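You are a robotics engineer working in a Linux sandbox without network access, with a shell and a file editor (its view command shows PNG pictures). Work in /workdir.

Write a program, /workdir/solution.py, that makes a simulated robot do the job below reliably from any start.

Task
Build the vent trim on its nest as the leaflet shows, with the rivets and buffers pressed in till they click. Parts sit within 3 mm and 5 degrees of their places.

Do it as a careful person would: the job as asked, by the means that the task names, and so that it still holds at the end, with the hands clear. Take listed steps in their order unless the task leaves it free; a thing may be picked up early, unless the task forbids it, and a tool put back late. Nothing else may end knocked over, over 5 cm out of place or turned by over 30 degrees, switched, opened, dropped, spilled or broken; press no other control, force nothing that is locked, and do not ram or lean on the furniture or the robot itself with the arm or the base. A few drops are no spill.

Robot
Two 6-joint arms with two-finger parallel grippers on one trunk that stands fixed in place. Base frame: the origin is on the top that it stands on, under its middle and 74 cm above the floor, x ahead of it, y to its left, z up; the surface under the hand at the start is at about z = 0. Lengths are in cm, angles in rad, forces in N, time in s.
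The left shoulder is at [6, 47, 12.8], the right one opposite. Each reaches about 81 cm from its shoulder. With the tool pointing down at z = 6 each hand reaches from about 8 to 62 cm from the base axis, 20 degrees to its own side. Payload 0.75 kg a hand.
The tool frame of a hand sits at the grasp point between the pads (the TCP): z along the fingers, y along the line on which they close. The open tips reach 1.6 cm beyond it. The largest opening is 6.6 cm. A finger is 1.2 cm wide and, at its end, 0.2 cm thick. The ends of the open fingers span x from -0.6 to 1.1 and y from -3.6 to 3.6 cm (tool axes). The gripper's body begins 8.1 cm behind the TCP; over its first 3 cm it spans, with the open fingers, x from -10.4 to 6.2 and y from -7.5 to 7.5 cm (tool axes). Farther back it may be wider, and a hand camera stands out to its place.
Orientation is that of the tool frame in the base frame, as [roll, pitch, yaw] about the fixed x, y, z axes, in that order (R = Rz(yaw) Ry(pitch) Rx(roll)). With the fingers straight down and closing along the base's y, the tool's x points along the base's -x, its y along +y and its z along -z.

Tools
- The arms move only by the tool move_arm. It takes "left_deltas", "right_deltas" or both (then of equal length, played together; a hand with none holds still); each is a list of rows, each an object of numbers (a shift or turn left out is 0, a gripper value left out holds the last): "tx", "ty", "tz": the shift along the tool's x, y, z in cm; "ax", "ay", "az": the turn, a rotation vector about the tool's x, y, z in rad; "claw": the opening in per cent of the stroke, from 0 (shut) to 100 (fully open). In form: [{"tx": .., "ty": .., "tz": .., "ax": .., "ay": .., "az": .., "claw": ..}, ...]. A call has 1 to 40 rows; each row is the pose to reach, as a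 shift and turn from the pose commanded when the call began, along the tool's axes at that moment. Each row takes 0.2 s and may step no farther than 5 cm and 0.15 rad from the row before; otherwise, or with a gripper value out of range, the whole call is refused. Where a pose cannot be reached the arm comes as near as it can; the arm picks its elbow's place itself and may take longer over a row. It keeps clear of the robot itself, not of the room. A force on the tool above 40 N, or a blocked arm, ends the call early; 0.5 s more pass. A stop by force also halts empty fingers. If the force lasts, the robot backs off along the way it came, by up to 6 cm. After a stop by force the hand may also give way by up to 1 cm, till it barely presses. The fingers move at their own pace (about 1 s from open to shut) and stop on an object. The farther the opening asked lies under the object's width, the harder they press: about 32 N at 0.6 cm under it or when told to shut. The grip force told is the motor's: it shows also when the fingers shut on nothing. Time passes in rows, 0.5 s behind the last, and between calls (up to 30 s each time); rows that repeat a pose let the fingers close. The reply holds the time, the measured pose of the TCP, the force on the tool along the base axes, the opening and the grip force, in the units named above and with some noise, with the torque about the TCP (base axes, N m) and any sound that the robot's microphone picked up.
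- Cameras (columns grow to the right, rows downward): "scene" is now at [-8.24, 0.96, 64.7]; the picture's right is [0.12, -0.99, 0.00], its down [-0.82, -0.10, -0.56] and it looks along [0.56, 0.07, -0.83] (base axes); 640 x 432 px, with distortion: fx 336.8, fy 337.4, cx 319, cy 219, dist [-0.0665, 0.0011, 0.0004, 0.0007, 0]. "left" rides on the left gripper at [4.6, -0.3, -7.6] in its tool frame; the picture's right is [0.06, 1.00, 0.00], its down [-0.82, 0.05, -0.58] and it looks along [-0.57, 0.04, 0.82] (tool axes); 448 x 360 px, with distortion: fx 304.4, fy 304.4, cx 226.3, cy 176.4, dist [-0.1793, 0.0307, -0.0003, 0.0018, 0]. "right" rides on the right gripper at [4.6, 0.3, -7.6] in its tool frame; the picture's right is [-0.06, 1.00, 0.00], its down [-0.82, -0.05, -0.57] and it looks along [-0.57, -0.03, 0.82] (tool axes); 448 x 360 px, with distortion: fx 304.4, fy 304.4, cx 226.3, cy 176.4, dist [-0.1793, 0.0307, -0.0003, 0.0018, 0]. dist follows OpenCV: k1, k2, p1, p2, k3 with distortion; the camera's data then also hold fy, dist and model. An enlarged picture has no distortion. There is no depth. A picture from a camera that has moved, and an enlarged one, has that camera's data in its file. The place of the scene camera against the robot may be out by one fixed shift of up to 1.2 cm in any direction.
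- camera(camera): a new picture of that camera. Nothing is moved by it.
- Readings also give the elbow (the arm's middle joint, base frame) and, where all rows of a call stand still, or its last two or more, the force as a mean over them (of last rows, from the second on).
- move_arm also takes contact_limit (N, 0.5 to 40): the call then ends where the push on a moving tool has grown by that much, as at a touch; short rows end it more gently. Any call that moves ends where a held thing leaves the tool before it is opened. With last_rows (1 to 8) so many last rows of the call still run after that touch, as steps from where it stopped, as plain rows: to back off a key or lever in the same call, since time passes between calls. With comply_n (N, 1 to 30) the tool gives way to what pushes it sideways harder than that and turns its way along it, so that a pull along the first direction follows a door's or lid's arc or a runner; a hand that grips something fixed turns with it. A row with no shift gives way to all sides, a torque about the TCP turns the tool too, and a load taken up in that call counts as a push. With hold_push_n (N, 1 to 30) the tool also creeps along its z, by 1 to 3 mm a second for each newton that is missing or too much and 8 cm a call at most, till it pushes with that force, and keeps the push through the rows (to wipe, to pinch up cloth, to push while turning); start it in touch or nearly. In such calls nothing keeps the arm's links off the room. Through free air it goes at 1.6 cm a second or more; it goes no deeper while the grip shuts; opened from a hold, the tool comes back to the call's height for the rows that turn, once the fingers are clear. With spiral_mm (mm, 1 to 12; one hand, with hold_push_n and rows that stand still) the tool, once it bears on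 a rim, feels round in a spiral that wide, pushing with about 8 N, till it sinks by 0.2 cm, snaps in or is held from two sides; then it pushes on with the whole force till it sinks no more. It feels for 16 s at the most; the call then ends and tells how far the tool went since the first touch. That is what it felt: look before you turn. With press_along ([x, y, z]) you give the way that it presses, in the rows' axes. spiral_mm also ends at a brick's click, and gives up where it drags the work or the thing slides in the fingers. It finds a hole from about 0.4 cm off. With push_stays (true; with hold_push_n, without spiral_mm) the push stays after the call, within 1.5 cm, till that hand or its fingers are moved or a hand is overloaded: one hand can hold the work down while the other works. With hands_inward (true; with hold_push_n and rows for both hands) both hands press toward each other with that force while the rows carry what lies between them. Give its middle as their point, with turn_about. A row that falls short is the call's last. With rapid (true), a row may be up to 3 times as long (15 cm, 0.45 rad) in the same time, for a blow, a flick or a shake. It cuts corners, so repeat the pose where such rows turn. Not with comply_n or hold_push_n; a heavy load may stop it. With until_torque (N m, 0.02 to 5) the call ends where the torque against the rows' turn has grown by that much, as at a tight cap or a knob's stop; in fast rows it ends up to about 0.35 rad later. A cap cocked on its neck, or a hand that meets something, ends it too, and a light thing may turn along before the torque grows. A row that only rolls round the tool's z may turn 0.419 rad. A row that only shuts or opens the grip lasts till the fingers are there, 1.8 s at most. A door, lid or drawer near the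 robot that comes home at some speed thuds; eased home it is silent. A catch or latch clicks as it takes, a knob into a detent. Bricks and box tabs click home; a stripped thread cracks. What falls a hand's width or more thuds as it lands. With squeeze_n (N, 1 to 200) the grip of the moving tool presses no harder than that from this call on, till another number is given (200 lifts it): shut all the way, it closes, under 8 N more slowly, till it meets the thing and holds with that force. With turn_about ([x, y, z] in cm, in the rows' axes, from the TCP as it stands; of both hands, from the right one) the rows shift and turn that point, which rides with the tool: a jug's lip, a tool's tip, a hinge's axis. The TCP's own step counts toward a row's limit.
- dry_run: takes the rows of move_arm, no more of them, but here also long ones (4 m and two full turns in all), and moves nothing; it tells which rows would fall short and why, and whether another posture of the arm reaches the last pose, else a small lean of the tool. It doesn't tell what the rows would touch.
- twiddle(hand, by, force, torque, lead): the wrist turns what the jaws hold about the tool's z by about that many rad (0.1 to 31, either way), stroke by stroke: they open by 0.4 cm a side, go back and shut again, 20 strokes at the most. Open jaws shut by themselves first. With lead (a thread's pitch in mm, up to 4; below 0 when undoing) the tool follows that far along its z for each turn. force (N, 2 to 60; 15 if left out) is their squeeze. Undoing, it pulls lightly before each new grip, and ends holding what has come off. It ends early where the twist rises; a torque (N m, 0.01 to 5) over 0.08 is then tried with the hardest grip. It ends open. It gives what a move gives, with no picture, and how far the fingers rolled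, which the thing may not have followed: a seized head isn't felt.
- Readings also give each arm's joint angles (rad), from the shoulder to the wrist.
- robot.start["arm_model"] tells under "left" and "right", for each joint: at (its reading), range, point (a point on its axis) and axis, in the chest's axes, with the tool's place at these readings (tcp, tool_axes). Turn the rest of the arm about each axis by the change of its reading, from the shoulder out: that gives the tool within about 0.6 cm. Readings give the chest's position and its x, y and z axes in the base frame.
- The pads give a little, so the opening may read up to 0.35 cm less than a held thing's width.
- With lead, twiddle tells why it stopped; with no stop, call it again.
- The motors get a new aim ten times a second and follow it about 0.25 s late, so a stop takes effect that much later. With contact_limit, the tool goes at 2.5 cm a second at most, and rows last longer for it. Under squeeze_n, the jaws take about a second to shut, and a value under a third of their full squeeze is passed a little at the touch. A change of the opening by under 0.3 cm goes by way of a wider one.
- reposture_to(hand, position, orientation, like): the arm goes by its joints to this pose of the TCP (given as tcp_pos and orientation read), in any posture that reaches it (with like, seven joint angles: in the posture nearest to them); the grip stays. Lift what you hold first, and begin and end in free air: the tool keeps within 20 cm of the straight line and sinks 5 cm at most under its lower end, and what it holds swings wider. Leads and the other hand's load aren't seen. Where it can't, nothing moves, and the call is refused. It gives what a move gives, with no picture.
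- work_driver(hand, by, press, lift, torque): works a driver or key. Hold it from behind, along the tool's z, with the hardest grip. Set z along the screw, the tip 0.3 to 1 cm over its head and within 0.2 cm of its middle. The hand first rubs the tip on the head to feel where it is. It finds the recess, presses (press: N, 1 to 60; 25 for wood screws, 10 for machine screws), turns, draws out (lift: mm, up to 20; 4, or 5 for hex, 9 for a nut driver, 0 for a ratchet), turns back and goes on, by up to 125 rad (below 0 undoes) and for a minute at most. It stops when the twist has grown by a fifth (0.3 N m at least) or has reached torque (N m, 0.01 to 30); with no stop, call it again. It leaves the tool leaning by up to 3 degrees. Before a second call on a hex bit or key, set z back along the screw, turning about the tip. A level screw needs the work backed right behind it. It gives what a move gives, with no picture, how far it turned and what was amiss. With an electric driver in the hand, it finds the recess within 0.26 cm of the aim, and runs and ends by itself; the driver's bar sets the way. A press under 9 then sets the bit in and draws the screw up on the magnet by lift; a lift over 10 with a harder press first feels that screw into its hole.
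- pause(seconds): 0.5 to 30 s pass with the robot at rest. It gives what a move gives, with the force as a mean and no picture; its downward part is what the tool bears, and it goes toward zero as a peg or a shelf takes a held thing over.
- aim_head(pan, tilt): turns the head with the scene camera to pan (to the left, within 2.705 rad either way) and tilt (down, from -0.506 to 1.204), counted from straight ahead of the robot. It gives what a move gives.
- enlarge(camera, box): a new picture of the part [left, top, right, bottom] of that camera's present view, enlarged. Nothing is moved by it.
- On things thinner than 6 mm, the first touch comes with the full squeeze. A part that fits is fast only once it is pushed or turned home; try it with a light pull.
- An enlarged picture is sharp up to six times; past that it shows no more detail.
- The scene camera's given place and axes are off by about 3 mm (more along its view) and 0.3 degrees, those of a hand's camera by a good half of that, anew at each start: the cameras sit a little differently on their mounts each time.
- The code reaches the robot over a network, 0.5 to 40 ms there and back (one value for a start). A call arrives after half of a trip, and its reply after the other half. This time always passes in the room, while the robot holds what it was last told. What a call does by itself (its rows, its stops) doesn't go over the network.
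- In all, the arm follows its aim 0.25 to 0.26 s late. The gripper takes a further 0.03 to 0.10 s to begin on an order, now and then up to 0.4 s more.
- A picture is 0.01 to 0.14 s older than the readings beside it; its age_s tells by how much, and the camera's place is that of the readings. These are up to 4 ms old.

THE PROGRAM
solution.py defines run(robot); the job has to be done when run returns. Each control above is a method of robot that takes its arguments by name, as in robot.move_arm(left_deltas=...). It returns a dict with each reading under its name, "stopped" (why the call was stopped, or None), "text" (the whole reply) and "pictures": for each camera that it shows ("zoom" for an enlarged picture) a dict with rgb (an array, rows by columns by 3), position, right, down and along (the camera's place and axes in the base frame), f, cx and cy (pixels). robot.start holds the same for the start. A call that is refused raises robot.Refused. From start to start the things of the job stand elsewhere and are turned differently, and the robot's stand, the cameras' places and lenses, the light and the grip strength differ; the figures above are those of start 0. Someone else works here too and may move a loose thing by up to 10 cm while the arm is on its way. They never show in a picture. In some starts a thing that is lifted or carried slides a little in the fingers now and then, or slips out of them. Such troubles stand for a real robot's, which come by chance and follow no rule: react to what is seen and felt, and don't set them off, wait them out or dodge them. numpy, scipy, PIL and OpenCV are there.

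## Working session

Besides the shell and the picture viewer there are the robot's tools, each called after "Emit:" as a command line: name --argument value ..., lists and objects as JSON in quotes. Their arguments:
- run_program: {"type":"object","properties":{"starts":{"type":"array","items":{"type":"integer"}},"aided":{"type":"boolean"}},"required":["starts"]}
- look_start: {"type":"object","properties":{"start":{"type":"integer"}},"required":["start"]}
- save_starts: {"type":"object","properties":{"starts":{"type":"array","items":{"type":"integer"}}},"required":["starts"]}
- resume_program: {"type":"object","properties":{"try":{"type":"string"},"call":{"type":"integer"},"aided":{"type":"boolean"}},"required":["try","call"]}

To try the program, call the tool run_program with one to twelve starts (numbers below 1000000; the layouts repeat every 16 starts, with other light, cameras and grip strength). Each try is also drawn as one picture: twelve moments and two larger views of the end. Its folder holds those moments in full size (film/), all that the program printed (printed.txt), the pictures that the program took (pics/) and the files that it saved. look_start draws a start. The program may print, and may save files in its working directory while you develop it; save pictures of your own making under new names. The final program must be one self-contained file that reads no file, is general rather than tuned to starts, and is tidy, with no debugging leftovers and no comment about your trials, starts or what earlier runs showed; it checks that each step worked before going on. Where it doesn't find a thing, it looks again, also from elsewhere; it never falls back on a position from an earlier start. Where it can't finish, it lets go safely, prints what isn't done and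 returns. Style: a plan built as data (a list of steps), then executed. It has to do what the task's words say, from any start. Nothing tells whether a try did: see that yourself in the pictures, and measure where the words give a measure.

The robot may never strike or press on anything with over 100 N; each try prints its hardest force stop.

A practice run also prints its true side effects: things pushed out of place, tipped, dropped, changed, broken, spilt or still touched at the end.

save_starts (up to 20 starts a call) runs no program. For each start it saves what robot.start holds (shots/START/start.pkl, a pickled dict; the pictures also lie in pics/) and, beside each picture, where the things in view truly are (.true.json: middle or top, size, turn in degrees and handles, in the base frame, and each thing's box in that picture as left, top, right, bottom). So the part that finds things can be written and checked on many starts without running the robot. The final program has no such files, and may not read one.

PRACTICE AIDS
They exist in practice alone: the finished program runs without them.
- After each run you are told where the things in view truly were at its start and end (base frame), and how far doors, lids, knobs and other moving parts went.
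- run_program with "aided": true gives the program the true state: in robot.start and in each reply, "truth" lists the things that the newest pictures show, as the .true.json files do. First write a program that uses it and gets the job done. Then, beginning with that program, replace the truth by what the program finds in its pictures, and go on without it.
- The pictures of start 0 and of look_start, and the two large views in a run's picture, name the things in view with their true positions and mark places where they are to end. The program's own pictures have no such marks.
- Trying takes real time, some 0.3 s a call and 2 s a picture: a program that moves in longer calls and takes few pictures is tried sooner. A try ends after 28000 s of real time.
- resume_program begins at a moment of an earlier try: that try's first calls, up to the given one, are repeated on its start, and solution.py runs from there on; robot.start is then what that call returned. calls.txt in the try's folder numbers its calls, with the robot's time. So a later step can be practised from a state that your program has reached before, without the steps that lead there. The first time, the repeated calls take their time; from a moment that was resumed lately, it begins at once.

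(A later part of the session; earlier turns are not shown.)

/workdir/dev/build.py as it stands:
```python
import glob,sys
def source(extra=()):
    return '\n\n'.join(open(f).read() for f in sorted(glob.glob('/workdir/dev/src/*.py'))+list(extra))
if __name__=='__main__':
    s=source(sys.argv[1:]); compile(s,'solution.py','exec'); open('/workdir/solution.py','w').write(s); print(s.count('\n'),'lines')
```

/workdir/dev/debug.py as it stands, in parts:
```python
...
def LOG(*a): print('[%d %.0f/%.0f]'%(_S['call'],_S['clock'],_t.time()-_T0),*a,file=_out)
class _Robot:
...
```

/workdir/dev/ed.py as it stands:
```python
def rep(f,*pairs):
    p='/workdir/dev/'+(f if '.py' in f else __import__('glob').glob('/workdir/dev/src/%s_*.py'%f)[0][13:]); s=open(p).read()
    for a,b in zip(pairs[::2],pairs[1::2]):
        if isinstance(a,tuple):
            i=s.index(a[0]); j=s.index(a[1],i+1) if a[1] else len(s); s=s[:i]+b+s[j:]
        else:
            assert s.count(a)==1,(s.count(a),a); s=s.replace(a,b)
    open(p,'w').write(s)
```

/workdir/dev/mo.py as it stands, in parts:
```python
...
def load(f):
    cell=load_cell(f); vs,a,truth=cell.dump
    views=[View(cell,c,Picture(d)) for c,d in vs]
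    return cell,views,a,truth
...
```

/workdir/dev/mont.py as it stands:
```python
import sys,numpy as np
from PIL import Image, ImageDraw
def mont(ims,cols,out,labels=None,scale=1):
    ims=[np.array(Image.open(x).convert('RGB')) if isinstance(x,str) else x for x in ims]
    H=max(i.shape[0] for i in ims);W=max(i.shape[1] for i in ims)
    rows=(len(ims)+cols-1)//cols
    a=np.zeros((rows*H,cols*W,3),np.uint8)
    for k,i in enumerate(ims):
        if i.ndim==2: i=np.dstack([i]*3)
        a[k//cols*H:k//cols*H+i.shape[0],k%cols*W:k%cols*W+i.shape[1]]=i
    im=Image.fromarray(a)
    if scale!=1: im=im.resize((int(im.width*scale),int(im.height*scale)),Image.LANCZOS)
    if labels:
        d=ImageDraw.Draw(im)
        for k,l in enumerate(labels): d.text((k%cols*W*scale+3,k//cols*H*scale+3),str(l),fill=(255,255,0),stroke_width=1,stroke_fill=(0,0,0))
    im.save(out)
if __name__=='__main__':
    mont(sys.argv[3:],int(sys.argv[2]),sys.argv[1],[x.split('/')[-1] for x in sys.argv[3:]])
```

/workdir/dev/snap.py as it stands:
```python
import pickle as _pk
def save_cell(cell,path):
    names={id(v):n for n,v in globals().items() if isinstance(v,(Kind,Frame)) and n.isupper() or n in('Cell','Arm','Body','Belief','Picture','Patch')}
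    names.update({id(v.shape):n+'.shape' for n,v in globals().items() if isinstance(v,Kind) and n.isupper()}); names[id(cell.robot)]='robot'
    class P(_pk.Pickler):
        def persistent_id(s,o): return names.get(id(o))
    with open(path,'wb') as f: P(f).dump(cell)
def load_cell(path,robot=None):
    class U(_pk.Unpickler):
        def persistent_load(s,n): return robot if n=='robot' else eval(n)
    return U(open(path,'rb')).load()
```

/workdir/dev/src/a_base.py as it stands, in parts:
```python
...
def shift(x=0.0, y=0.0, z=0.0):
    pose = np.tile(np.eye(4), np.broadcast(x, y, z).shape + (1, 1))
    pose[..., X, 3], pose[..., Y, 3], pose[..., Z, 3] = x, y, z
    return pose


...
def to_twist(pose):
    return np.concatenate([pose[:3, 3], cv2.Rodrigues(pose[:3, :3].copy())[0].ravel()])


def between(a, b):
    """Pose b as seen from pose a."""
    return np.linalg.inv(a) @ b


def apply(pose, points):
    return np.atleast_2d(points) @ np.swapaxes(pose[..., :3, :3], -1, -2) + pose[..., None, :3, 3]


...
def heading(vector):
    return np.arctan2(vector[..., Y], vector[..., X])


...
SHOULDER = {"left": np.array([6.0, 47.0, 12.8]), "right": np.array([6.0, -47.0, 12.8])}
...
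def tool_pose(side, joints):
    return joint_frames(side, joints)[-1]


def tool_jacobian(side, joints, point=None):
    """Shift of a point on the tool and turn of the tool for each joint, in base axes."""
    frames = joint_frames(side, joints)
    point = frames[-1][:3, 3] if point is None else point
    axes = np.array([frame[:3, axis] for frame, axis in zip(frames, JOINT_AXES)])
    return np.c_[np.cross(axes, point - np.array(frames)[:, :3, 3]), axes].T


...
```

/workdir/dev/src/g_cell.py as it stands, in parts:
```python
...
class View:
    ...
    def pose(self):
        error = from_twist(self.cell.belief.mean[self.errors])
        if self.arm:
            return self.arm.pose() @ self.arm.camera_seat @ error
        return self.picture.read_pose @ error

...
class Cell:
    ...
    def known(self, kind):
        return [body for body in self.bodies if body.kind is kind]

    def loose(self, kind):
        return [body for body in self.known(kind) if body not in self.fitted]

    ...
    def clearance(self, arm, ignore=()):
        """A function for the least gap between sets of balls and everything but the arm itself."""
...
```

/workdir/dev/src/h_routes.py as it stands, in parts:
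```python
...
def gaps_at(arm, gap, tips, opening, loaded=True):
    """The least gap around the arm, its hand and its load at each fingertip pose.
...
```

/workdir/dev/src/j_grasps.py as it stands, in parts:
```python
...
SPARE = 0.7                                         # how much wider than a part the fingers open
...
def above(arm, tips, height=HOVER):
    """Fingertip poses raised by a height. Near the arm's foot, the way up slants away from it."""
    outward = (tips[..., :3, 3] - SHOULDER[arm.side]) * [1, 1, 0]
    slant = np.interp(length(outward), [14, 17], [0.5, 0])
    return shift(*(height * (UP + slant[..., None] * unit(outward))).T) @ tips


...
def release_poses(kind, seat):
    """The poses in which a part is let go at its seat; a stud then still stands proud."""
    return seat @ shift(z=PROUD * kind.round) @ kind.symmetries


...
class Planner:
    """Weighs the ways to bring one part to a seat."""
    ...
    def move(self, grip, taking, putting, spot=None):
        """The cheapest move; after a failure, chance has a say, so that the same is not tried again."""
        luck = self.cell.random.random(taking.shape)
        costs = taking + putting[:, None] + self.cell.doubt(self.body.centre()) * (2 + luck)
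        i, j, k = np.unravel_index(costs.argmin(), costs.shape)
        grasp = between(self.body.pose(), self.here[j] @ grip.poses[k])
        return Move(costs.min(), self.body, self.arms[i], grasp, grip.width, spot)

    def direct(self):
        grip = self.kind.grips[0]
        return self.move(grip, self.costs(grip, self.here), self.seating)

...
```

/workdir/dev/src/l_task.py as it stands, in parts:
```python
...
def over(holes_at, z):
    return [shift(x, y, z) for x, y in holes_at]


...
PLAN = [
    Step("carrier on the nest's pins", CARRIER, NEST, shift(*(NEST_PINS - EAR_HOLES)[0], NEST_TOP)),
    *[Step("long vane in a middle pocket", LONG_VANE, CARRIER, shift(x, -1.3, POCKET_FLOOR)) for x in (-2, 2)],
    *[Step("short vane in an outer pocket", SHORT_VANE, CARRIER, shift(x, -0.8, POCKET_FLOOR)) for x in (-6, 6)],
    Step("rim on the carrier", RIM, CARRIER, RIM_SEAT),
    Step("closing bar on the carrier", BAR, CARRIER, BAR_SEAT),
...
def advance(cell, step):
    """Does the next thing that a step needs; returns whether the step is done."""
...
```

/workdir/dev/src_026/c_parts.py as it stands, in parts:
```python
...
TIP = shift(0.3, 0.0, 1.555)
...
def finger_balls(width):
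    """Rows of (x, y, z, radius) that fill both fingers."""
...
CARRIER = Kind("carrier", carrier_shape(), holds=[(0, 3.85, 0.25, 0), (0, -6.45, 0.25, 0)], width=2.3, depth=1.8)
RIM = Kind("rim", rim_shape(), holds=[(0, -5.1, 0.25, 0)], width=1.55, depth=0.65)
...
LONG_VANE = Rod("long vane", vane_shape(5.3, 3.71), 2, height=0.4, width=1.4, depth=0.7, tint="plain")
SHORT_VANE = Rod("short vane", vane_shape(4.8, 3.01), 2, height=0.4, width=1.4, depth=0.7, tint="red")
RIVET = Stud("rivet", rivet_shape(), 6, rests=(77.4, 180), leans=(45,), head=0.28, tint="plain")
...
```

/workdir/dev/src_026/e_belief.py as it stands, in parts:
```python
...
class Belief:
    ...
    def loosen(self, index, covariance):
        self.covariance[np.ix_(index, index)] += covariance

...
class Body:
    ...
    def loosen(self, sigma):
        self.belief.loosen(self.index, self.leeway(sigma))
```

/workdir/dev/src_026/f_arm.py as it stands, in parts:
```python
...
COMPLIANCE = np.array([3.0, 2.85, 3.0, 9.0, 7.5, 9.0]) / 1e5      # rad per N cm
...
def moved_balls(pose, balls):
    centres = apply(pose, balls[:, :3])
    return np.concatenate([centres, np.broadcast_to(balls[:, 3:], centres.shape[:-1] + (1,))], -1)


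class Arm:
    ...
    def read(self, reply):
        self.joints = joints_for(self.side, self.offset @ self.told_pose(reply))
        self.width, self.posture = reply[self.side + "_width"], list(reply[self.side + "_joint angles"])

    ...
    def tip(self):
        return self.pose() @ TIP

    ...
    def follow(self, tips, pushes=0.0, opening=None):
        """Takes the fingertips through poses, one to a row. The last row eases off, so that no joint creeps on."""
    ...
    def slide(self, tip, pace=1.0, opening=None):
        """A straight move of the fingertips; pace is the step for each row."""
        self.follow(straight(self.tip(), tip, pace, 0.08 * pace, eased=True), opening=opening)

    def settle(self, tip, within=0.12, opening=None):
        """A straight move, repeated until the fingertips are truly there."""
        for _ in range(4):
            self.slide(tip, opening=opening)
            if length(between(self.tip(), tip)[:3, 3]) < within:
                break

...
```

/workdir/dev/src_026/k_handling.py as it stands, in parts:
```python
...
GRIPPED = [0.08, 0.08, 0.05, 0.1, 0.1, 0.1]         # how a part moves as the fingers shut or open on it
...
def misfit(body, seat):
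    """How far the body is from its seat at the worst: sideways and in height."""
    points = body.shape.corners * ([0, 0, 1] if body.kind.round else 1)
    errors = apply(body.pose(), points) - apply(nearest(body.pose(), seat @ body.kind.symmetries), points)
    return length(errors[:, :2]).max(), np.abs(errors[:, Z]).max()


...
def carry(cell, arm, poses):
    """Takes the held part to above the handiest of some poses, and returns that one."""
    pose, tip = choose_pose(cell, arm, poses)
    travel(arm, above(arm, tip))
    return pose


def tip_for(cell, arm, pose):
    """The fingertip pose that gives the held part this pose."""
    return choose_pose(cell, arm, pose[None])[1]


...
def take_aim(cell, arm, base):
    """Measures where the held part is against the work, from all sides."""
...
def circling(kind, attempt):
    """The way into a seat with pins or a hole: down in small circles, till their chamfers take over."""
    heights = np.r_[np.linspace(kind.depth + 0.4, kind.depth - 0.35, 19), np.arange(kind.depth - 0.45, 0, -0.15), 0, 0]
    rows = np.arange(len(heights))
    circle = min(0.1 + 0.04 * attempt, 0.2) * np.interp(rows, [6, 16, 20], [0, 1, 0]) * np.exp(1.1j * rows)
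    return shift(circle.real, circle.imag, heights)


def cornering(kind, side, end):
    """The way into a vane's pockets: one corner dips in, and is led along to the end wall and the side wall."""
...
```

View /workdir/runs/031_start125/film.png

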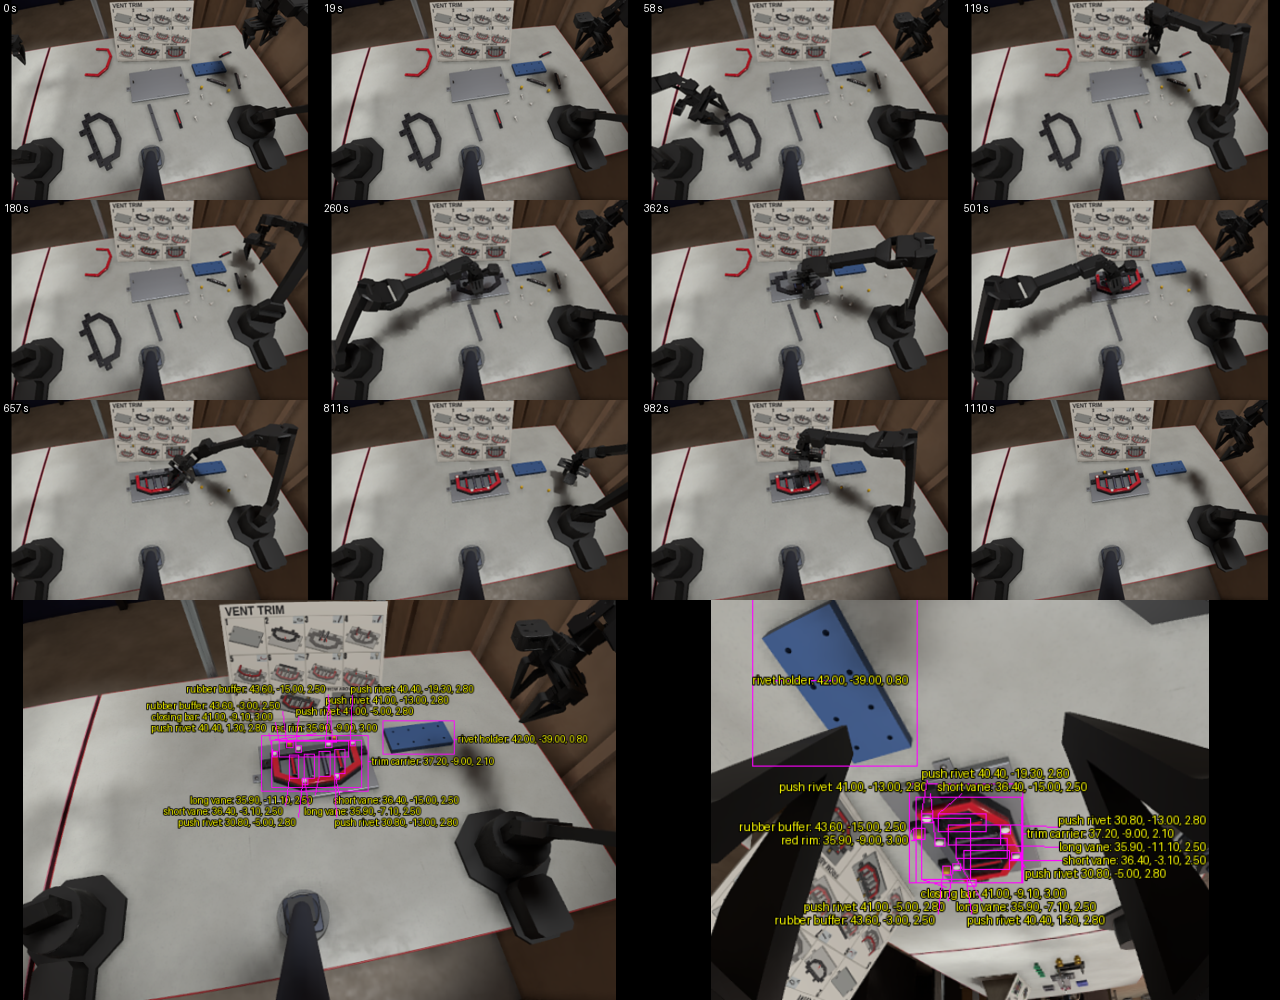

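```bash
cd /workdir/dev; cat > vs2.py <<'E'
import glob,re,sys,numpy as np
np.set_printoptions(precision=2,suppress=True)
num=lambda s:np.array([float(x) for x in re.findall(r'-?\d+\.?\d*',s)])
for K in sys.argv[2:]:
  for f in sorted(glob.glob('/workdir/runs/%s*/out.txt'%sys.argv[1])):
    L=open(f).read().split('\n'); prev=None; ce=None; ex=None
    for i,l in enumerate(L):
        if re.search(r'see . carrier',l) and 'err' in l: ce=num(l.split('err')[1])[:3]
        if 'examined '+K in l and 'err' in l: ex=num(l.split('err')[1])[:3]; yaw=num(l.split('yaw')[1])[0]
        m=re.search(r'move (.) (\d+) to \[(.*?)\] lean (\S+) miss \[(.*?)\]',l)
        if not m: continue
        to,miss=num(m[3]),num(m[5])
        nxt=[x for x in L[i+1:i+60] if 'misfit' in x or ' move ' in x][:1]
        if 22<=int(m[2])<30 and to[2]<3.4 and nxt and 'misfit '+K in nxt[0]:
            e2=[x for x in L[i:i+60] if 'examined '+K in x][0]
            mf=num(nxt[0].split(K)[1]); ok=mf[1]<.36 and mf[0]<.35
            print(K[-3:],f.split('start')[1][:-8],l.split()[0],m[1],'ln',m[4],'rel',(ex-ce) if ex is not None else '','miss',miss,mf,'tilt/yaw',num(e2.split('tilt')[1])[:2],'' if ok else 'FAIL')
        prev=(to,miss)
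E
python3 vs2.py 031 rim "closing bar"
```

```text
rim 117 [325 l ln 5 rel [-0.05  0.06 -0.03] miss [ 0.16 -0.28  0.47] [0.35 0.8 ] tilt/yaw [  1.3 -90.2] FAIL
rim 117 [336 l ln 5 rel [-0.03 -0.03 -0.06] miss [ 0.07 -0.06  0.04] [0.08 0.05] tilt/yaw [  0.1 -90.1] 
rim 119 [363 l ln -5 rel [ 0.03 -0.06 -0.05] miss [0.02 0.08 0.02] [0.07 0.02] tilt/yaw [  0.2 -90.3] 
rim 120 [314 l ln 15 rel [-0.04 -0.07 -0.06] miss [ 0.08 -0.05  0.42] [0.15 0.55] tilt/yaw [  0.5 -89.6] FAIL
rim 120 [325 l ln 15 rel [-0.01 -0.07  0.01] miss [ 0.05 -0.06  0.35] [0.1  0.52] tilt/yaw [  0.7 -89.8] FAIL
rim 120 [336 l ln 15 rel [-0.03 -0.06 -0.05] miss [ 0.05 -0.1   0.34] [0.13 0.34] tilt/yaw [  0.1 -89.7] 
rim 121 [335 l ln -10 rel [ 0.04  0.   -0.09] miss [0.01 0.03 0.1 ] [0.07 0.13] tilt/yaw [  0.3 -90. ] 
rim 123 [318 l ln -5 rel [ 0.   -0.04 -0.05] miss [-0.02  0.09 -0.01] [0.11 0.03] tilt/yaw [  0.2 -89.8] 
rim 125 [325 l ln -20 rel [-0.06 -0.04 -0.05] miss [ 0.05 -0.29  0.53] [0.3  0.68] tilt/yaw [  0.8 -90. ] FAIL
rim 125 [336 l ln -21 rel [-0.05  0.02 -0.04] miss [ 0.06 -0.3   0.56] [0.3  0.66] tilt/yaw [  0.5 -89.9] FAIL
rim 125 [347 l ln -21 rel [ 0.04  0.02 -0.07] miss [ 0.07 -0.04  0.02] [0.08 0.06] tilt/yaw [  0.3 -90. ] 
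rim 129 [342 l ln -5 rel [ 0.01  0.02 -0.08] miss [ 0.12 -0.08  0.31] [0.12 0.81] tilt/yaw [  2.  -90.2] FAIL
rim 129 [353 l ln -5 rel [-0.02 -0.01 -0.07] miss [ 0.1  -0.07  0.1 ] [0.12 0.15] tilt/yaw [  0.3 -90. ] 
rim 179 [325 l ln -5 rel [-0.04 -0.03 -0.01] miss [ 0.16 -0.1   0.44] [0.29 0.7 ] tilt/yaw [  0.9 -89.6] FAIL
rim 179 [336 l ln -5 rel [-0.01 -0.01 -0.11] miss [ 0.16 -0.25  0.44] [0.4  0.73] tilt/yaw [  1.2 -90.5] FAIL
rim 179 [347 l ln -5 rel [-0.01 -0.01 -0.08] miss [-0.02  0.02  0.02] [0.06 0.03] tilt/yaw [  0.2 -90. ] 
bar 117 [369 l ln -10 rel [-0.05  0.   -0.04] miss [ 0.27 -0.34  0.67] [0.42 0.68] tilt/yaw [0.8 0. ] FAIL
bar 117 [380 l ln -11 rel [-0.02  0.03  0.02] miss [ 0.11 -0.04  0.67] [0.15 0.72] tilt/yaw [ 0.6 -0.1] FAIL
bar 117 [391 l ln -11 rel [-0.05  0.04 -0.01] miss [ 0.11 -0.05  0.09] [0.1  0.08] tilt/yaw [ 0.1 -0.1] 
bar 119 [398 l ln 10 rel [-0.03  0.    0.04] miss [ 0.04 -0.    0.05] [0.04 0.09] tilt/yaw [  0.6 179.8] 
bar 120 [372 r ln 5 rel [ 0.    0.   -0.08] miss [-0.   -0.02  0.03] [0.02 0.04] tilt/yaw [0.3 0.2] 
bar 121 [370 r ln 5 rel [-0.04  0.04 -0.04] miss [-0.   -0.1   0.03] [0.12 0.03] tilt/yaw [  0.3 180. ] 
bar 123 [353 l ln 9 rel [-0.01  0.02  0.01] miss [-0.02  0.04  0.05] [0.06 0.12] tilt/yaw [0.6 0.1] 
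bar 125 [383 r ln -5 rel [ 0.    0.03 -0.06] miss [-0.03 -0.02  0.  ] [0.1  0.09] tilt/yaw [  0.4 179.7] 
bar 129 [388 l ln 10 rel [-0.01  0.03 -0.03] miss [ 0.35 -0.18  0.6 ] [0.37 0.68] tilt/yaw [ 0.9 -0.3] FAIL
bar 129 [399 l ln 11 rel [ 0.    0.05 -0.05] miss [ 0.38 -0.19  0.63] [0.44 0.69] tilt/yaw [ 1.  -0.3] FAIL
bar 129 [410 l ln 11 rel [-0.05 -0.01  0.  ] miss [0.1  0.05 0.66] [0.22 0.76] tilt/yaw [0.8 0.1] FAIL
bar 129 [421 l ln 12 rel [ 0.01  0.05 -0.03] miss [ 0.23 -0.27  0.58] [0.31 0.67] tilt/yaw [ 1.  -0.2] FAIL
bar 129 [432 l ln 12 rel [ 0.02 -0.02 -0.07] miss [ 0.02 -0.06  0.09] [0.1  0.12] tilt/yaw [ 0.1 -0.4] 
bar 179 [382 l ln 10 rel [0.01 0.   0.  ] miss [ 0.19 -0.13  0.6 ] [0.31 0.63] tilt/yaw [1.  0.1] FAIL
bar 179 [393 l ln 11 rel [-0.06 -0.01 -0.04] miss [ 0.17 -0.16  0.61] [0.3  0.65] tilt/yaw [ 0.7 -0. ] FAIL
bar 179 [404 l ln 11 rel [0.02 0.01 0.  ] miss [-0.09  0.02  0.02] [0.14 0.11] tilt/yaw [ 0.3 -0.6] 
```

```bash
cd /workdir/dev; ls ../runs/031_start129/snap | sort -n | head -12 | tr '\n' ' '; ls ../runs/031_start179/snap | sort -n | head -12 | tr '\n' ' '; grep "== plan" ../runs/031_start129/out.txt | cut -c1-60 | head -9; grep "== plan rim" ../runs/031_start1{79,20,25}/out.txt | cut -c1-90
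cat > exp.py <<'E'
_SNAP=open('/workdir/dev/exp_snap.txt').read().strip()
def circ2(kind,inward,k,r):
    heights=np.r_[np.linspace(kind.depth+.4,kind.depth-.35,19),np.arange(kind.depth-.45,0,-.15),0,0]
    rows=np.arange(len(heights))
    c=r*np.interp(rows,[6,16,20],[0,1,0])*np.exp(1.1j*rows)+k*inward*np.interp(heights,[0,kind.depth-.45,kind.depth],[0,.45,0])
    return shift(c.real,c.imag,heights)
def circ3(kind,inward,k,r):
    rows=np.arange(38); d=kind.depth
    heights=np.interp(rows,[0,8,28,36],[d+.4,d-.1,d-.35,0])
    c=r*np.interp(rows,[5,24,30],[0,1,0])*np.exp(.9j*rows)+k*inward*np.interp(heights,[0,d-.45,d],[0,.45,0])
    return shift(c.real,c.imag,heights)
def seat_part(cell,arm,base,seat):
    body,kind=arm.held,arm.held.kind; rng=np.random.default_rng(1)
    seat=between(base.pose(),carry(cell,arm,release_poses(kind,base.pose()@seat)))
    take_aim(cell,arm,base); inward=np.exp(1j*heading(apply(np.linalg.inv(base.pose()@seat),SHOULDER[arm.side])[0]))
    for rep in range(8):
      for f,k,r in ((circ2,0,.12),(circ2,.7,.12),(circ3,.7,.18)):
            off=np.array([(0,0),(0,0),(0,0),(0,0),(.1,0),(-.1,0),(0,.1),(0,-.1)][rep]); 
            way=seat@shift(*off)@f(kind,inward,k,r)
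            arm.slide(tip_for(cell,arm,base.pose()@way[0]))
            hold=between(base.pose()@seat,tip_for(cell,arm,base.pose()@seat))
            arm.follow(base.pose()@way@hold,np.r_[np.zeros(len(way)-2),2.,2.])
            body.loosen(GRIPPED); take_aim(cell,arm,base); S=base.pose()@seat
            LOG('RES',f.__name__,k,off,np.array(misfit(body,S)),'hold',to_twist(hold)[:3])
            arm.slide(shift(z=kind.depth+.5)@arm.tip(),.5)
    raise SystemExit
def run(robot):
    try:
        cell=load_cell(_SNAP,_Robot(robot)); advance(cell,PLAN[len(cell.fitted)-1])
    except SystemExit: pass
    except BaseException: print(_tb.format_exc()[-900:])
E
python3 build.py snap.py debug.py exp.py
```

```text
135.pkl 173.pkl 206.pkl 238.pkl 281.pkl 315.pkl 363.pkl 442.pkl 480.pkl 492.pkl 521.pkl 533.pkl 130.pkl 165.pkl 197.pkl 238.pkl 268.pkl 298.pkl 357.pkl 414.pkl 449.pkl 464.pkl 498.pkl 509.pkl [135 221/434] == plan carrier cost 0.7 left w 2.3 lean -5 at
[173 276/509] == plan long vane cost 0.7 right w 1.4 lean 10
[206 327/584] == plan long vane cost 0.6 right w 1.4 lean -5
[238 370/661] == plan short vane cost 0.5 left w 1.4 lean -5
[281 426/766] == plan short vane cost 0.7 right w 1.4 lean 5
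[315 478/862] == plan rim cost 0.8 left w 1.6 lean -5 at [51
[363 539/981] == plan closing bar cost 0.9 left w 1.6 lean 1
[442 632/1149] == plan rivet cost 0.8 right w 1.4 lean 17 at
[492 700/1246] == plan rivet cost 0.8 right w 1.4 lean 17 at
../runs/031_start179/out.txt:[298 463/838] == plan rim cost 0.8 left w 1.6 lean -5 at [52.
../runs/031_start120/out.txt:[289 444/812] == plan rim cost 1.1 left w 1.6 lean 15 at [41.
../runs/031_start125/out.txt:[297 449/830] == plan rim cost 1.2 left w 1.6 lean -20 at [58
2294 lines
```

```bash
cd /workdir/dev; echo /workdir/runs/031_start179/snap/298.pkl > exp_snap.txt; python3 - <<'E'
from ed import rep
rep('exp.py','def seat_part(cell,arm,base,seat):\n','_real=seat_part\ndef seat_part(cell,arm,base,seat):\n    seat0=seat\n','    raise SystemExit\n','    if kind is RIM: return _real(cell,arm,base,seat0)\n    raise SystemExit\n','; advance(cell,PLAN[len(cell.fitted)-1])','\n        for _ in range(3): advance(cell,PLAN[len(cell.fitted)-1])',"LOG('RES',","LOG('RES',kind.name[-3:],")
E
python3 build.py snap.py debug.py exp.py
```

```text
2298 lines
```

Emit:
resume_program --try "031_start179" --call 298

```text
start 179: the program ran to its end; ended at 1141 s after 408 calls; force stops 0; side effects: vt bar is still touched; picture: runs/032_start179/film.png
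truly, at the start (base frame, cm): trim carrier middle [26.7, 42.3, 0.9], turned -75.0 degrees; red rim middle [52.5, 33.8, 0.6], turned -115.0 degrees; closing bar middle [21.1, 7.8, 0.6], turned -94.0 degrees; short vane middle [29.3, -23.8, 0.8], turned -156.0 degrees; long vane middle [27.8, -37.4, 0.8], turned 44.0 degrees; long vane middle [51.1, 1.5, 0.8], turned -12.0 degrees; short vane middle [39.1, -48.1, 0.8], turned -117.0 degrees; push rivet middle [9.7, -23.2, 0.5], turned 156.0 degrees; push rivet middle [56.9, -31.8, 0.5], turned -112.0 degrees; push rivet middle [27.2, -16.5, 0.5], turned -113.0 degrees; push rivet middle [9.9, -18.0, 0.5], turned 136.0 degrees; push rivet middle [38.1, -21.6, 0.5], turned -37.0 degrees; push rivet middle [20.3, -10.8, 0.5], turned 30.0 degrees; rubber buffer middle [11.7, -11.9, 1.2], turned -167.0 degrees; rubber buffer middle [17.7, -17.5, 1.2], turned -158.0 degrees; leaflet middle [65.9, -3.3, 13.3], turned -88.0 degrees
truly, at the end (base frame, cm): trim carrier middle [37.2, 1.0, 2.1], turned -90.0 degrees; red rim middle [35.9, 1.0, 3.0], turned -90.0 degrees; closing bar middle [41.0, 1.0, 4.2], turned 90.0 degrees; short vane middle [36.4, 7.0, 2.5], turned -90.0 degrees; long vane middle [35.9, 3.0, 2.5], turned -90.0 degrees; long vane middle [35.9, -0.9, 2.5], turned -90.0 degrees; short vane middle [36.4, -4.9, 2.5], turned 90.0 degrees; push rivet middle [9.7, -23.2, 0.5], turned 156.0 degrees; push rivet middle [56.9, -31.8, 0.5], turned -112.0 degrees; push rivet middle [27.2, -16.5, 0.5], turned -113.0 degrees; push rivet middle [9.9, -18.0, 0.5], turned 136.0 degrees; push rivet middle [38.1, -21.6, 0.5], turned -37.0 degrees; push rivet middle [20.3, -10.8, 0.5], turned 30.0 degrees; rubber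 buffer middle [11.7, -11.9, 1.2], turned -167.0 degrees; rubber buffer middle [17.7, -17.5, 1.2], turned -158.0 degrees; leaflet middle [65.9, -3.3, 13.3], turned -88.0 degrees
```

```bash
cd /workdir/runs/$(ls -t /workdir/runs | head -1); grep -E "RES|TROUBLE" out.txt | cut -d' ' -f4- | sort -s -k1,3 | cut -c1-100
```

```text
bar circ2 0 [0 0] [0.31 0.61] hold [ 0.01 -0.    0.31]
bar circ2 0 [0 0] [0.11 0.14] hold [0.01 0.02 0.25]
bar circ2 0 [0 0] [0.08 0.16] hold [0.01 0.03 0.23]
bar circ2 0 [0 0] [0.11 0.14] hold [0.01 0.02 0.25]
bar circ2 0 [0.1 0. ] [0.08 0.13] hold [0.01 0.01 0.25]
bar circ2 0 [-0.1  0. ] [0.05 0.13] hold [0.01 0.02 0.23]
bar circ2 0 [0.  0.1] [0.08 0.13] hold [0.01 0.   0.26]
bar circ2 0 [ 0.  -0.1] [0.32 0.58] hold [0.01 0.01 0.26]
bar circ2 0.7 [0 0] [0.13 0.11] hold [-0.02  0.01  0.31]
bar circ2 0.7 [0 0] [0.04 0.14] hold [0.01 0.04 0.25]
bar circ2 0.7 [0 0] [0.05 0.13] hold [0.   0.03 0.24]
bar circ2 0.7 [0 0] [0.05 0.14] hold [0.01 0.03 0.23]
bar circ2 0.7 [0.1 0. ] [0.1  0.12] hold [0.   0.04 0.22]
bar circ2 0.7 [-0.1  0. ] [0.08 0.18] hold [0.01 0.03 0.25]
bar circ2 0.7 [0.  0.1] [0.06 0.13] hold [0.01 0.02 0.26]
bar circ2 0.7 [ 0.  -0.1] [0.08 0.1 ] hold [-0.03  0.01  0.3 ]
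bar circ3 0.7 [0 0] [0.09 0.17] hold [0.01 0.03 0.25]
bar circ3 0.7 [0 0] [0.05 0.15] hold [0.01 0.03 0.23]
bar circ3 0.7 [0 0] [0.07 0.12] hold [0.01 0.   0.24]
bar circ3 0.7 [0 0] [0.08 0.17] hold [0.01 0.02 0.25]
bar circ3 0.7 [0.1 0. ] [0.09 0.12] hold [0.   0.03 0.23]
bar circ3 0.7 [-0.1  0. ] [0.09 0.28] hold [0.01 0.02 0.24]
bar circ3 0.7 [0.  0.1] [0.03 0.11] hold [0.01 0.01 0.25]
bar circ3 0.7 [ 0.  -0.1] [0.03 0.12] hold [ 0.01 -0.01  0.27]
rim circ2 0 [0 0] [0.1  0.05] hold [ 0.14 -5.1   0.2 ]
rim circ2 0 [0 0] [0.09 0.69] hold [ 0.19 -5.11  0.19]
rim circ2 0 [0 0] [0.07 0.08] hold [ 0.21 -5.11  0.17]
rim circ2 0 [0 0] [0.3  0.81] hold [ 0.19 -5.12  0.18]
rim circ2 0 [0.1 0. ] [0.13 0.04] hold [ 0.2  -5.13  0.15]
rim circ2 0 [-0.1  0. ] [0.28 0.7 ] hold [ 0.21 -5.12  0.15]
rim circ2 0 [0.  0.1] [0.14 0.52] hold [ 0.22 -5.12  0.16]
rim circ2 0 [ 0.  -0.1] [0.08 0.04] hold [ 0.22 -5.14  0.16]
rim circ2 0.7 [0 0] [0.07 0.09] hold [ 0.19 -5.11  0.2 ]
rim circ2 0.7 [0 0] [0.05 0.04] hold [ 0.21 -5.11  0.16]
rim circ2 0.7 [0 0] [0.08 0.05] hold [ 0.22 -5.12  0.17]
rim circ2 0.7 [0 0] [0.09 0.23] hold [ 0.21 -5.13  0.15]
rim circ2 0.7 [0.1 0. ] [0.09 0.07] hold [ 0.19 -5.12  0.17]
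rim circ2 0.7 [-0.1  0. ] [0.11 0.12] hold [ 0.2  -5.13  0.17]
rim circ2 0.7 [0.  0.1] [0.09 0.13] hold [ 0.2  -5.12  0.17]
rim circ2 0.7 [ 0.  -0.1] [0.1  0.06] hold [ 0.23 -5.12  0.15]
rim circ3 0.7 [0 0] [0.06 0.05] hold [ 0.19 -5.11  0.2 ]
rim circ3 0.7 [0 0] [0.06 0.05] hold [ 0.2  -5.13  0.18]
rim circ3 0.7 [0 0] [0.05 0.06] hold [ 0.21 -5.12  0.16]
rim circ3 0.7 [0 0] [0.05 0.06] hold [ 0.2  -5.14  0.15]
rim circ3 0.7 [0.1 0. ] [0.05 0.14] hold [ 0.19 -5.14  0.14]
rim circ3 0.7 [-0.1  0. ] [0.12 0.26] hold [ 0.22 -5.13  0.17]
rim circ3 0.7 [0.  0.1] [0.09 0.09] hold [ 0.2  -5.13  0.16]
rim circ3 0.7 [ 0.  -0.1] [0.06 0.11] hold [ 0.23 -5.12  0.15]
```

```bash
cd /workdir/dev; export OMP_NUM_THREADS=1 OPENBLAS_NUM_THREADS=1; cat > t5.py <<'E'
from lib import *
for run in('031_start179','031_start125'):
  for m in pickle.load(open('/workdir/runs/%s/dbg.pkl'%run,'rb'))['moves']:
    if m['held'] and m['a'] and np.size(m['a'][0])>20:
        q=m['q']; tip=tool_pose(m['side'],q)@TIP; J=tool_jacobian(m['side'],q,tip[:3,3])[:3]; c=J@(COMPLIANCE*J[2])
        print(m['held'],m['side'],tip[:2,3].round(),(c/c[2])[:2].round(2),'%.2f cm/N'%c[2])
E
python3 t5.py | head -34
```

```text
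carrier left [41.  1.] [ 0.22 -0.31] 0.13 cm/N
long vane right [36.  3.] [0.21 0.29] 0.13 cm/N
long vane right [36. -1.] [0.25 0.35] 0.12 cm/N
long vane right [36. -1.] [0.25 0.36] 0.12 cm/N
short vane right [36.  7.] [0.2  0.26] 0.15 cm/N
short vane right [36. -5.] [0.27 0.36] 0.10 cm/N
rim left [32.  1.] [ 0.19 -0.35] 0.10 cm/N
rim left [31.  1.] [ 0.19 -0.35] 0.10 cm/N
rim left [31.  1.] [ 0.19 -0.35] 0.10 cm/N
closing bar left [41.  1.] [ 0.2  -0.29] 0.13 cm/N
closing bar left [41.  1.] [ 0.2  -0.29] 0.13 cm/N
closing bar left [41.  1.] [ 0.2 -0.3] 0.13 cm/N
rivet right [40. -9.] [0.26 0.27] 0.11 cm/N
rivet right [31. -3.] [0.21 0.34] 0.11 cm/N
rivet right [30.  5.] [0.15 0.32] 0.14 cm/N
rivet right [41. 11.] [0.18 0.23] 0.19 cm/N
rivet right [41.  5.] [0.17 0.25] 0.16 cm/N
rivet right [41. -3.] [0.21 0.26] 0.13 cm/N
buffer right [44. -5.] [0.29 0.31] 0.13 cm/N
buffer left [44.  7.] [ 0.3  -0.31] 0.12 cm/N
carrier left [31. -9.] [ 0.13 -0.33] 0.15 cm/N
long vane right [36. -7.] [0.29 0.38] 0.09 cm/N
long vane right [ 36. -12.] [0.37 0.45] 0.09 cm/N
short vane right [36. -3.] [0.24 0.34] 0.11 cm/N
short vane right [ 36. -15.] [0.36 0.4 ] 0.08 cm/N
rim left [31. -9.] [ 0.13 -0.33] 0.15 cm/N
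rim left [31. -9.] [ 0.13 -0.33] 0.15 cm/N
rim left [31. -9.] [ 0.14 -0.34] 0.15 cm/N
closing bar right [41. -9.] [0.28 0.33] 0.10 cm/N
rivet right [ 41. -19.] [0.29 0.24] 0.09 cm/N
rivet right [ 32. -13.] [0.24 0.34] 0.08 cm/N
rivet right [31. -7.] [0.22 0.34] 0.10 cm/N
rivet right [41. -0.] [0.2  0.29] 0.14 cm/N
rivet right [42. -5.] [0.12 0.21] 0.13 cm/N
```

```bash
cd /workdir/dev; python3 - <<'E'
from ed import rep
rep('k',('def circling(','def cornering('),'''def circling(kind, attempt, inward):
    """The way into a seat with pins or a hole: down in small circles, till their chamfers take over.

    A hand that is held up drifts away from its shoulder, so the way bends inward where the part may land.
    """
    heights = np.r_[np.linspace(kind.depth + 0.4, kind.depth - 0.35, 19), np.arange(kind.depth - 0.45, 0, -0.15), 0, 0]
    rows = np.arange(len(heights))
    circle = min(0.12 + 0.04 * attempt, 0.2) * np.interp(rows, [6, 16, 20], [0, 1, 0]) * np.exp(1.1j * rows)
    circle += np.interp(kind.depth - heights, [0, 0.45, 0.6], [0, 0.18 if kind.round else 0.3, 0]) * np.exp(1j * inward)
    return shift(circle.real, circle.imag, heights)


''','''    if kind not in (LONG_VANE, SHORT_VANE):
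        return circling(kind, attempt)
    far_end = 1 if (seat[:3, 3] - SHOULDER[arm.side]) @ seat[:3, Y] > 0 else -1
''','''    shoulder = apply(np.linalg.inv(seat), SHOULDER[arm.side])[0]
    if kind not in (LONG_VANE, SHORT_VANE):
        return circling(kind, attempt, heading(shoulder))
    far_end = 1 if shoulder[Y] < 0 else -1
''')
E
python3 build.py snap.py debug.py; cd ../runs/031_start125; awk -F'[][ ]+' '$2>=613 && $2<=640' out.txt | grep -vE "sync|see " | cut -c1-160 | head -24; cd ../031_start119;  awk -F'[][ ]+' '$2>=180 && $2<=200' out.txt | grep -vE "sync|see " | cut -c1-160 | head -24
```

```text
2266 lines
[613 852/1476]   examined rivet 0.92 [41.35 -4.84  3.55] tilt 0.8 yaw 120.6 | err [0.35 0.17 0.05] tilt 0
[613 852/1476] ===== rivet in the closing bar
[613 852/1476]   misfit rivet 0.04 0.05
[613 852/1476] ===== rivet in the closing bar
[613 852/1512] == plan rivet cost 7.5 right w 1.4 lean 25 at [47.35 -6.06  0.68] tilt 77.4 yaw -66.8 
[613 852/1512] == pick
[615 888/1525]   move r 35 to [47.42 -6.22  4.02] lean 25 miss [ 0.07  0.03 -0.01] 3.6 mrad F [1.3 1.1 0.2] w 2.81
[616 888/1526]   examined rivet 0.83 [47.34 -6.08  0.68] tilt 77.4 yaw -66.8 | err [0.27 0.15 0.03] tilt 77
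[617 890/1527]   move r 4 to [47.4  -6.23  2.32] lean 25 miss [-0.13 -0.04 -0.05] 4.2 mrad F [-1.8 -1.  -0.4] w 2.09
[618 890/1527]   examined rivet 0.85 [47.35 -6.09  0.68] tilt 77.4 yaw -66.7 | err [0.28 0.14 0.03] tilt 77
[619 892/1529]   move r 4 to [47.41 -6.24  0.52] lean 25 miss [-0.12  0.04  1.  ] 12.5 mrad F [-0.3 -2.3  9. ] w 2.21
[620 894/1530]   move r 4 to [47.41 -6.24  0.52] lean 25 miss [-0.11  0.04  1.  ] 11.7 mrad F [ 0.4 -1.7  9.8] w 2.23
[621 896/1530]   move r 4 to [47.41 -6.24  0.52] lean 25 miss [-0.1   0.05  1.  ] 11.7 mrad F [-0.5 -2.3 10.5] w 2.23
[622 897/1531]   move r 4 to [47.41 -6.24  0.52] lean 25 miss [-0.08  0.06  1.  ] 9.5 mrad F [-2.8 -5.5  9.9] w 2.23
[623 897/1532]   examined rivet 0.87 [47.35 -6.09  0.68] tilt 77.4 yaw -66.7 | err [0.28 0.14 0.03] tilt 77
[624 898/1533]   grip r (0.0,) w 0.0 F 24.2
[625 900/1533]   grip r (np.float64(2.0999999999999996),) w 2.09 F 0.0
[625 900/1533] TROUBLE the fingers have not got the rivet
[625 900/1533] == recover
[626 902/1534]   move r 6 to [47.87 -6.19  4.85] lean 26 miss [ 0.12 -0.13 -0.14] 7.7 mrad F [-2.  -1.8 -0.1] w 2.09
[626 902/1534] ===== rivet in the closing bar
[626 902/1645] == plan rivet cost 9.5 right w 1.4 lean 21 at [47.35 -6.09  0.68] tilt 77.4 yaw -66.7 
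[626 902/1645] == pick
[628 934/1657]   move r 3 to [47.42 -6.26  4.01] lean 21 miss [0.01 0.   0.05] 3.3 mrad F [ 1.6  0.3 -1. ] w 2.81
[180 308/552]   move r 8 to [20.    3.98  0.42] lean 5 miss [-0.05 -0.03 -0.03] 4.7 mrad F [-1.6 -1.5  0.3] w 1.31
[180 308/552] == release
[181 309/553]   grip r (2.11,) w 2.11 F 0.0
[182 311/554]   move r 6 to [19.92  3.98  3.9 ] lean 5 miss [-0.   -0.17  0.1 ] 4.8 mrad F [-0.8 -3.7 -1.6] w 2.11
[185 311/557]   examined long vane 0.79 [19.93  4.    0.  ] tilt 0.0 yaw 30.0 | err [ 0.23  1.2  -0.06] tilt 0
[185 311/557] ===== long vane in a middle pocket
[185 311/557] == plan long vane cost 0.5 left w 1.4 lean -5 at [19.93  4.    0.  ] tilt 0.0 yaw 30.0 
[185 311/557] == pick
[187 320/564]   move r 25 to [ 27.   -34.72  24.  ] lean -14 miss [ 0.06 -0.12 -0.01] 3.8 mrad F [-1.6 -0.4 -1.5] w 6.59
[189 322/566]   grip l (2.8,) w 2.77 F 0.0
[190 326/569]   move l 16 to [19.93  4.    3.94] lean -5 miss [0.14 0.03 0.07] 3.6 mrad F [ 0.3 -0.6 -0.1] w 2.77
[191 326/570]    MISS left long vane sup 0.00 seen 51 | err [ 2.43 -7.6  -0.06] tilt 0
[191 326/570]    MISS left long vane sup 0.03 seen 51 | err [ 2.43 -7.6  -0.06] tilt 0
[191 326/570]    MISS left long vane sup 0.09 seen 19 | err [ 2.43 -7.6  -0.06] tilt 0
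[191 326/570]   examined long vane 0.00 [19.93  4.    0.  ] tilt 0.0 yaw 30.0 | err [ 2.43 -7.6  -0.06] tilt 0
[191 326/570] TROUBLE the long vane is not where it should be
[191 326/570] == recover
[192 328/572]   move l 6 to [20.01  4.01  7.5 ] lean -5 miss [0.13 0.02 0.18] 5.1 mrad F [ 0.3 -0.7 -0.1] w 2.77
[192 328/572] ===== long vane in a middle pocket
[192 328/572] == inspect
[194 332/575]   move l 11 to [27.74 10.37 11.58] lean -17 miss [0.18 0.14 0.06] 9.8 mrad F [-0.1  1.4 -1. ] w 6.57
[196 332/593]   MAKE_OUT long vane [19.93  4.    0.  ] 4.0 NOTHING
[196 332/593] == inspect
[198 350/605]   move l 10 to [28.81 16.14 16.  ] lean -17 miss [0.1  0.06 0.19] 3.6 mrad F [ 0.  -0.6 -0.3] w 6.57
```

```bash
cd /workdir/dev; export OMP_NUM_THREADS=1 OPENBLAS_NUM_THREADS=1; python3 - <<'E'
from ed import rep
rep('k','''def pick(cell, move):''','''def astride(cell, move):
    """The fingertip pose for a grasp, set a little to one side where a finger has little room."""
    offsets = np.linspace(-0.3, 0.3, 7)
    tips = move.body.pose() @ move.grasp @ shift(y=offsets)
    gaps = gaps_at(move.arm, cell.clearance(move.arm, [move.body]), tips, move.width + SPARE)
    return tips[(np.minimum(gaps, 0.15) - 0.2 * np.abs(offsets)).argmax()]


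def pick(cell, move):''','''    arm.slide(above(arm, body.pose() @ grasp, 1.8), opening=move.width + SPARE)''','''    arm.slide(above(arm, astride(cell, move), 1.8), opening=move.width + SPARE)''',
'''    arm.settle(body.pose() @ grasp)''','''    arm.settle(astride(cell, move))''')
rep('f','''    def settle(self, tip, within=0.12, opening=None):''','''    def settle(self, tip, within=0.12):''','''            self.slide(tip, opening=opening)
''','''            self.slide(tip)
''')
E
cat > t5.py <<'E'
from lib import *
cell=load_cell('/workdir/runs/031_start125/snap/613.pkl'); step=PLAN[len(cell.fitted)-1]
m=Planner(cell,cell.loose(RIVET)[0],cell.known(CARRIER)[0].pose()@step.seat).direct()
tips=m.body.pose()@m.grasp@shift(y=np.linspace(-.3,.3,7))
print(m.cost,gaps_at(m.arm,cell.clearance(m.arm,[m.body]),tips,m.width+SPARE),tips[3,:3,3],astride(cell,m)[:3,3])
E
python3 t5.py; python3 build.py snap.py debug.py
```

```text
7.492544679963715 [-0.187 -0.181 -0.148 -0.106 -0.096 -0.116 -0.062] [47.415 -6.217  0.519] [47.415 -6.217  0.519]
2274 lines
```

```bash
cd /workdir/dev; export OMP_NUM_THREADS=1 OPENBLAS_NUM_THREADS=1; python3 - <<'E'
from ed import rep
rep('k','''    gaps = gaps_at(move.arm, cell.clearance(move.arm, [move.body]), tips, move.width + SPARE)
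    return tips[(np.minimum(gaps, 0.15) - 0.2 * np.abs(offsets)).argmax()]''','''    ends = moved_balls(tips @ np.linalg.inv(TIP), finger_balls(round(move.width + SPARE, 1))[:8])
    return tips[(np.minimum(cell.clearance(move.arm, [move.body])(ends), 0.25) - 0.1 * np.abs(offsets)).argmax()]''','where a finger has','where a fingertip has')
E
cat >> t5.py <<'E'
print(cell.clearance(m.arm,[m.body])(moved_balls(tips@np.linalg.inv(TIP),finger_balls(2.1)[:8])))
E
python3 t5.py; python3 build.py snap.py debug.py
```

```text
7.492544679963715 [-0.187 -0.181 -0.148 -0.106 -0.096 -0.116 -0.062] [47.415 -6.217  0.519] [47.691 -6.099  0.519]
[ 0.04  -0.045 -0.042 -0.051 -0.042  0.054  0.151]
2274 lines
```

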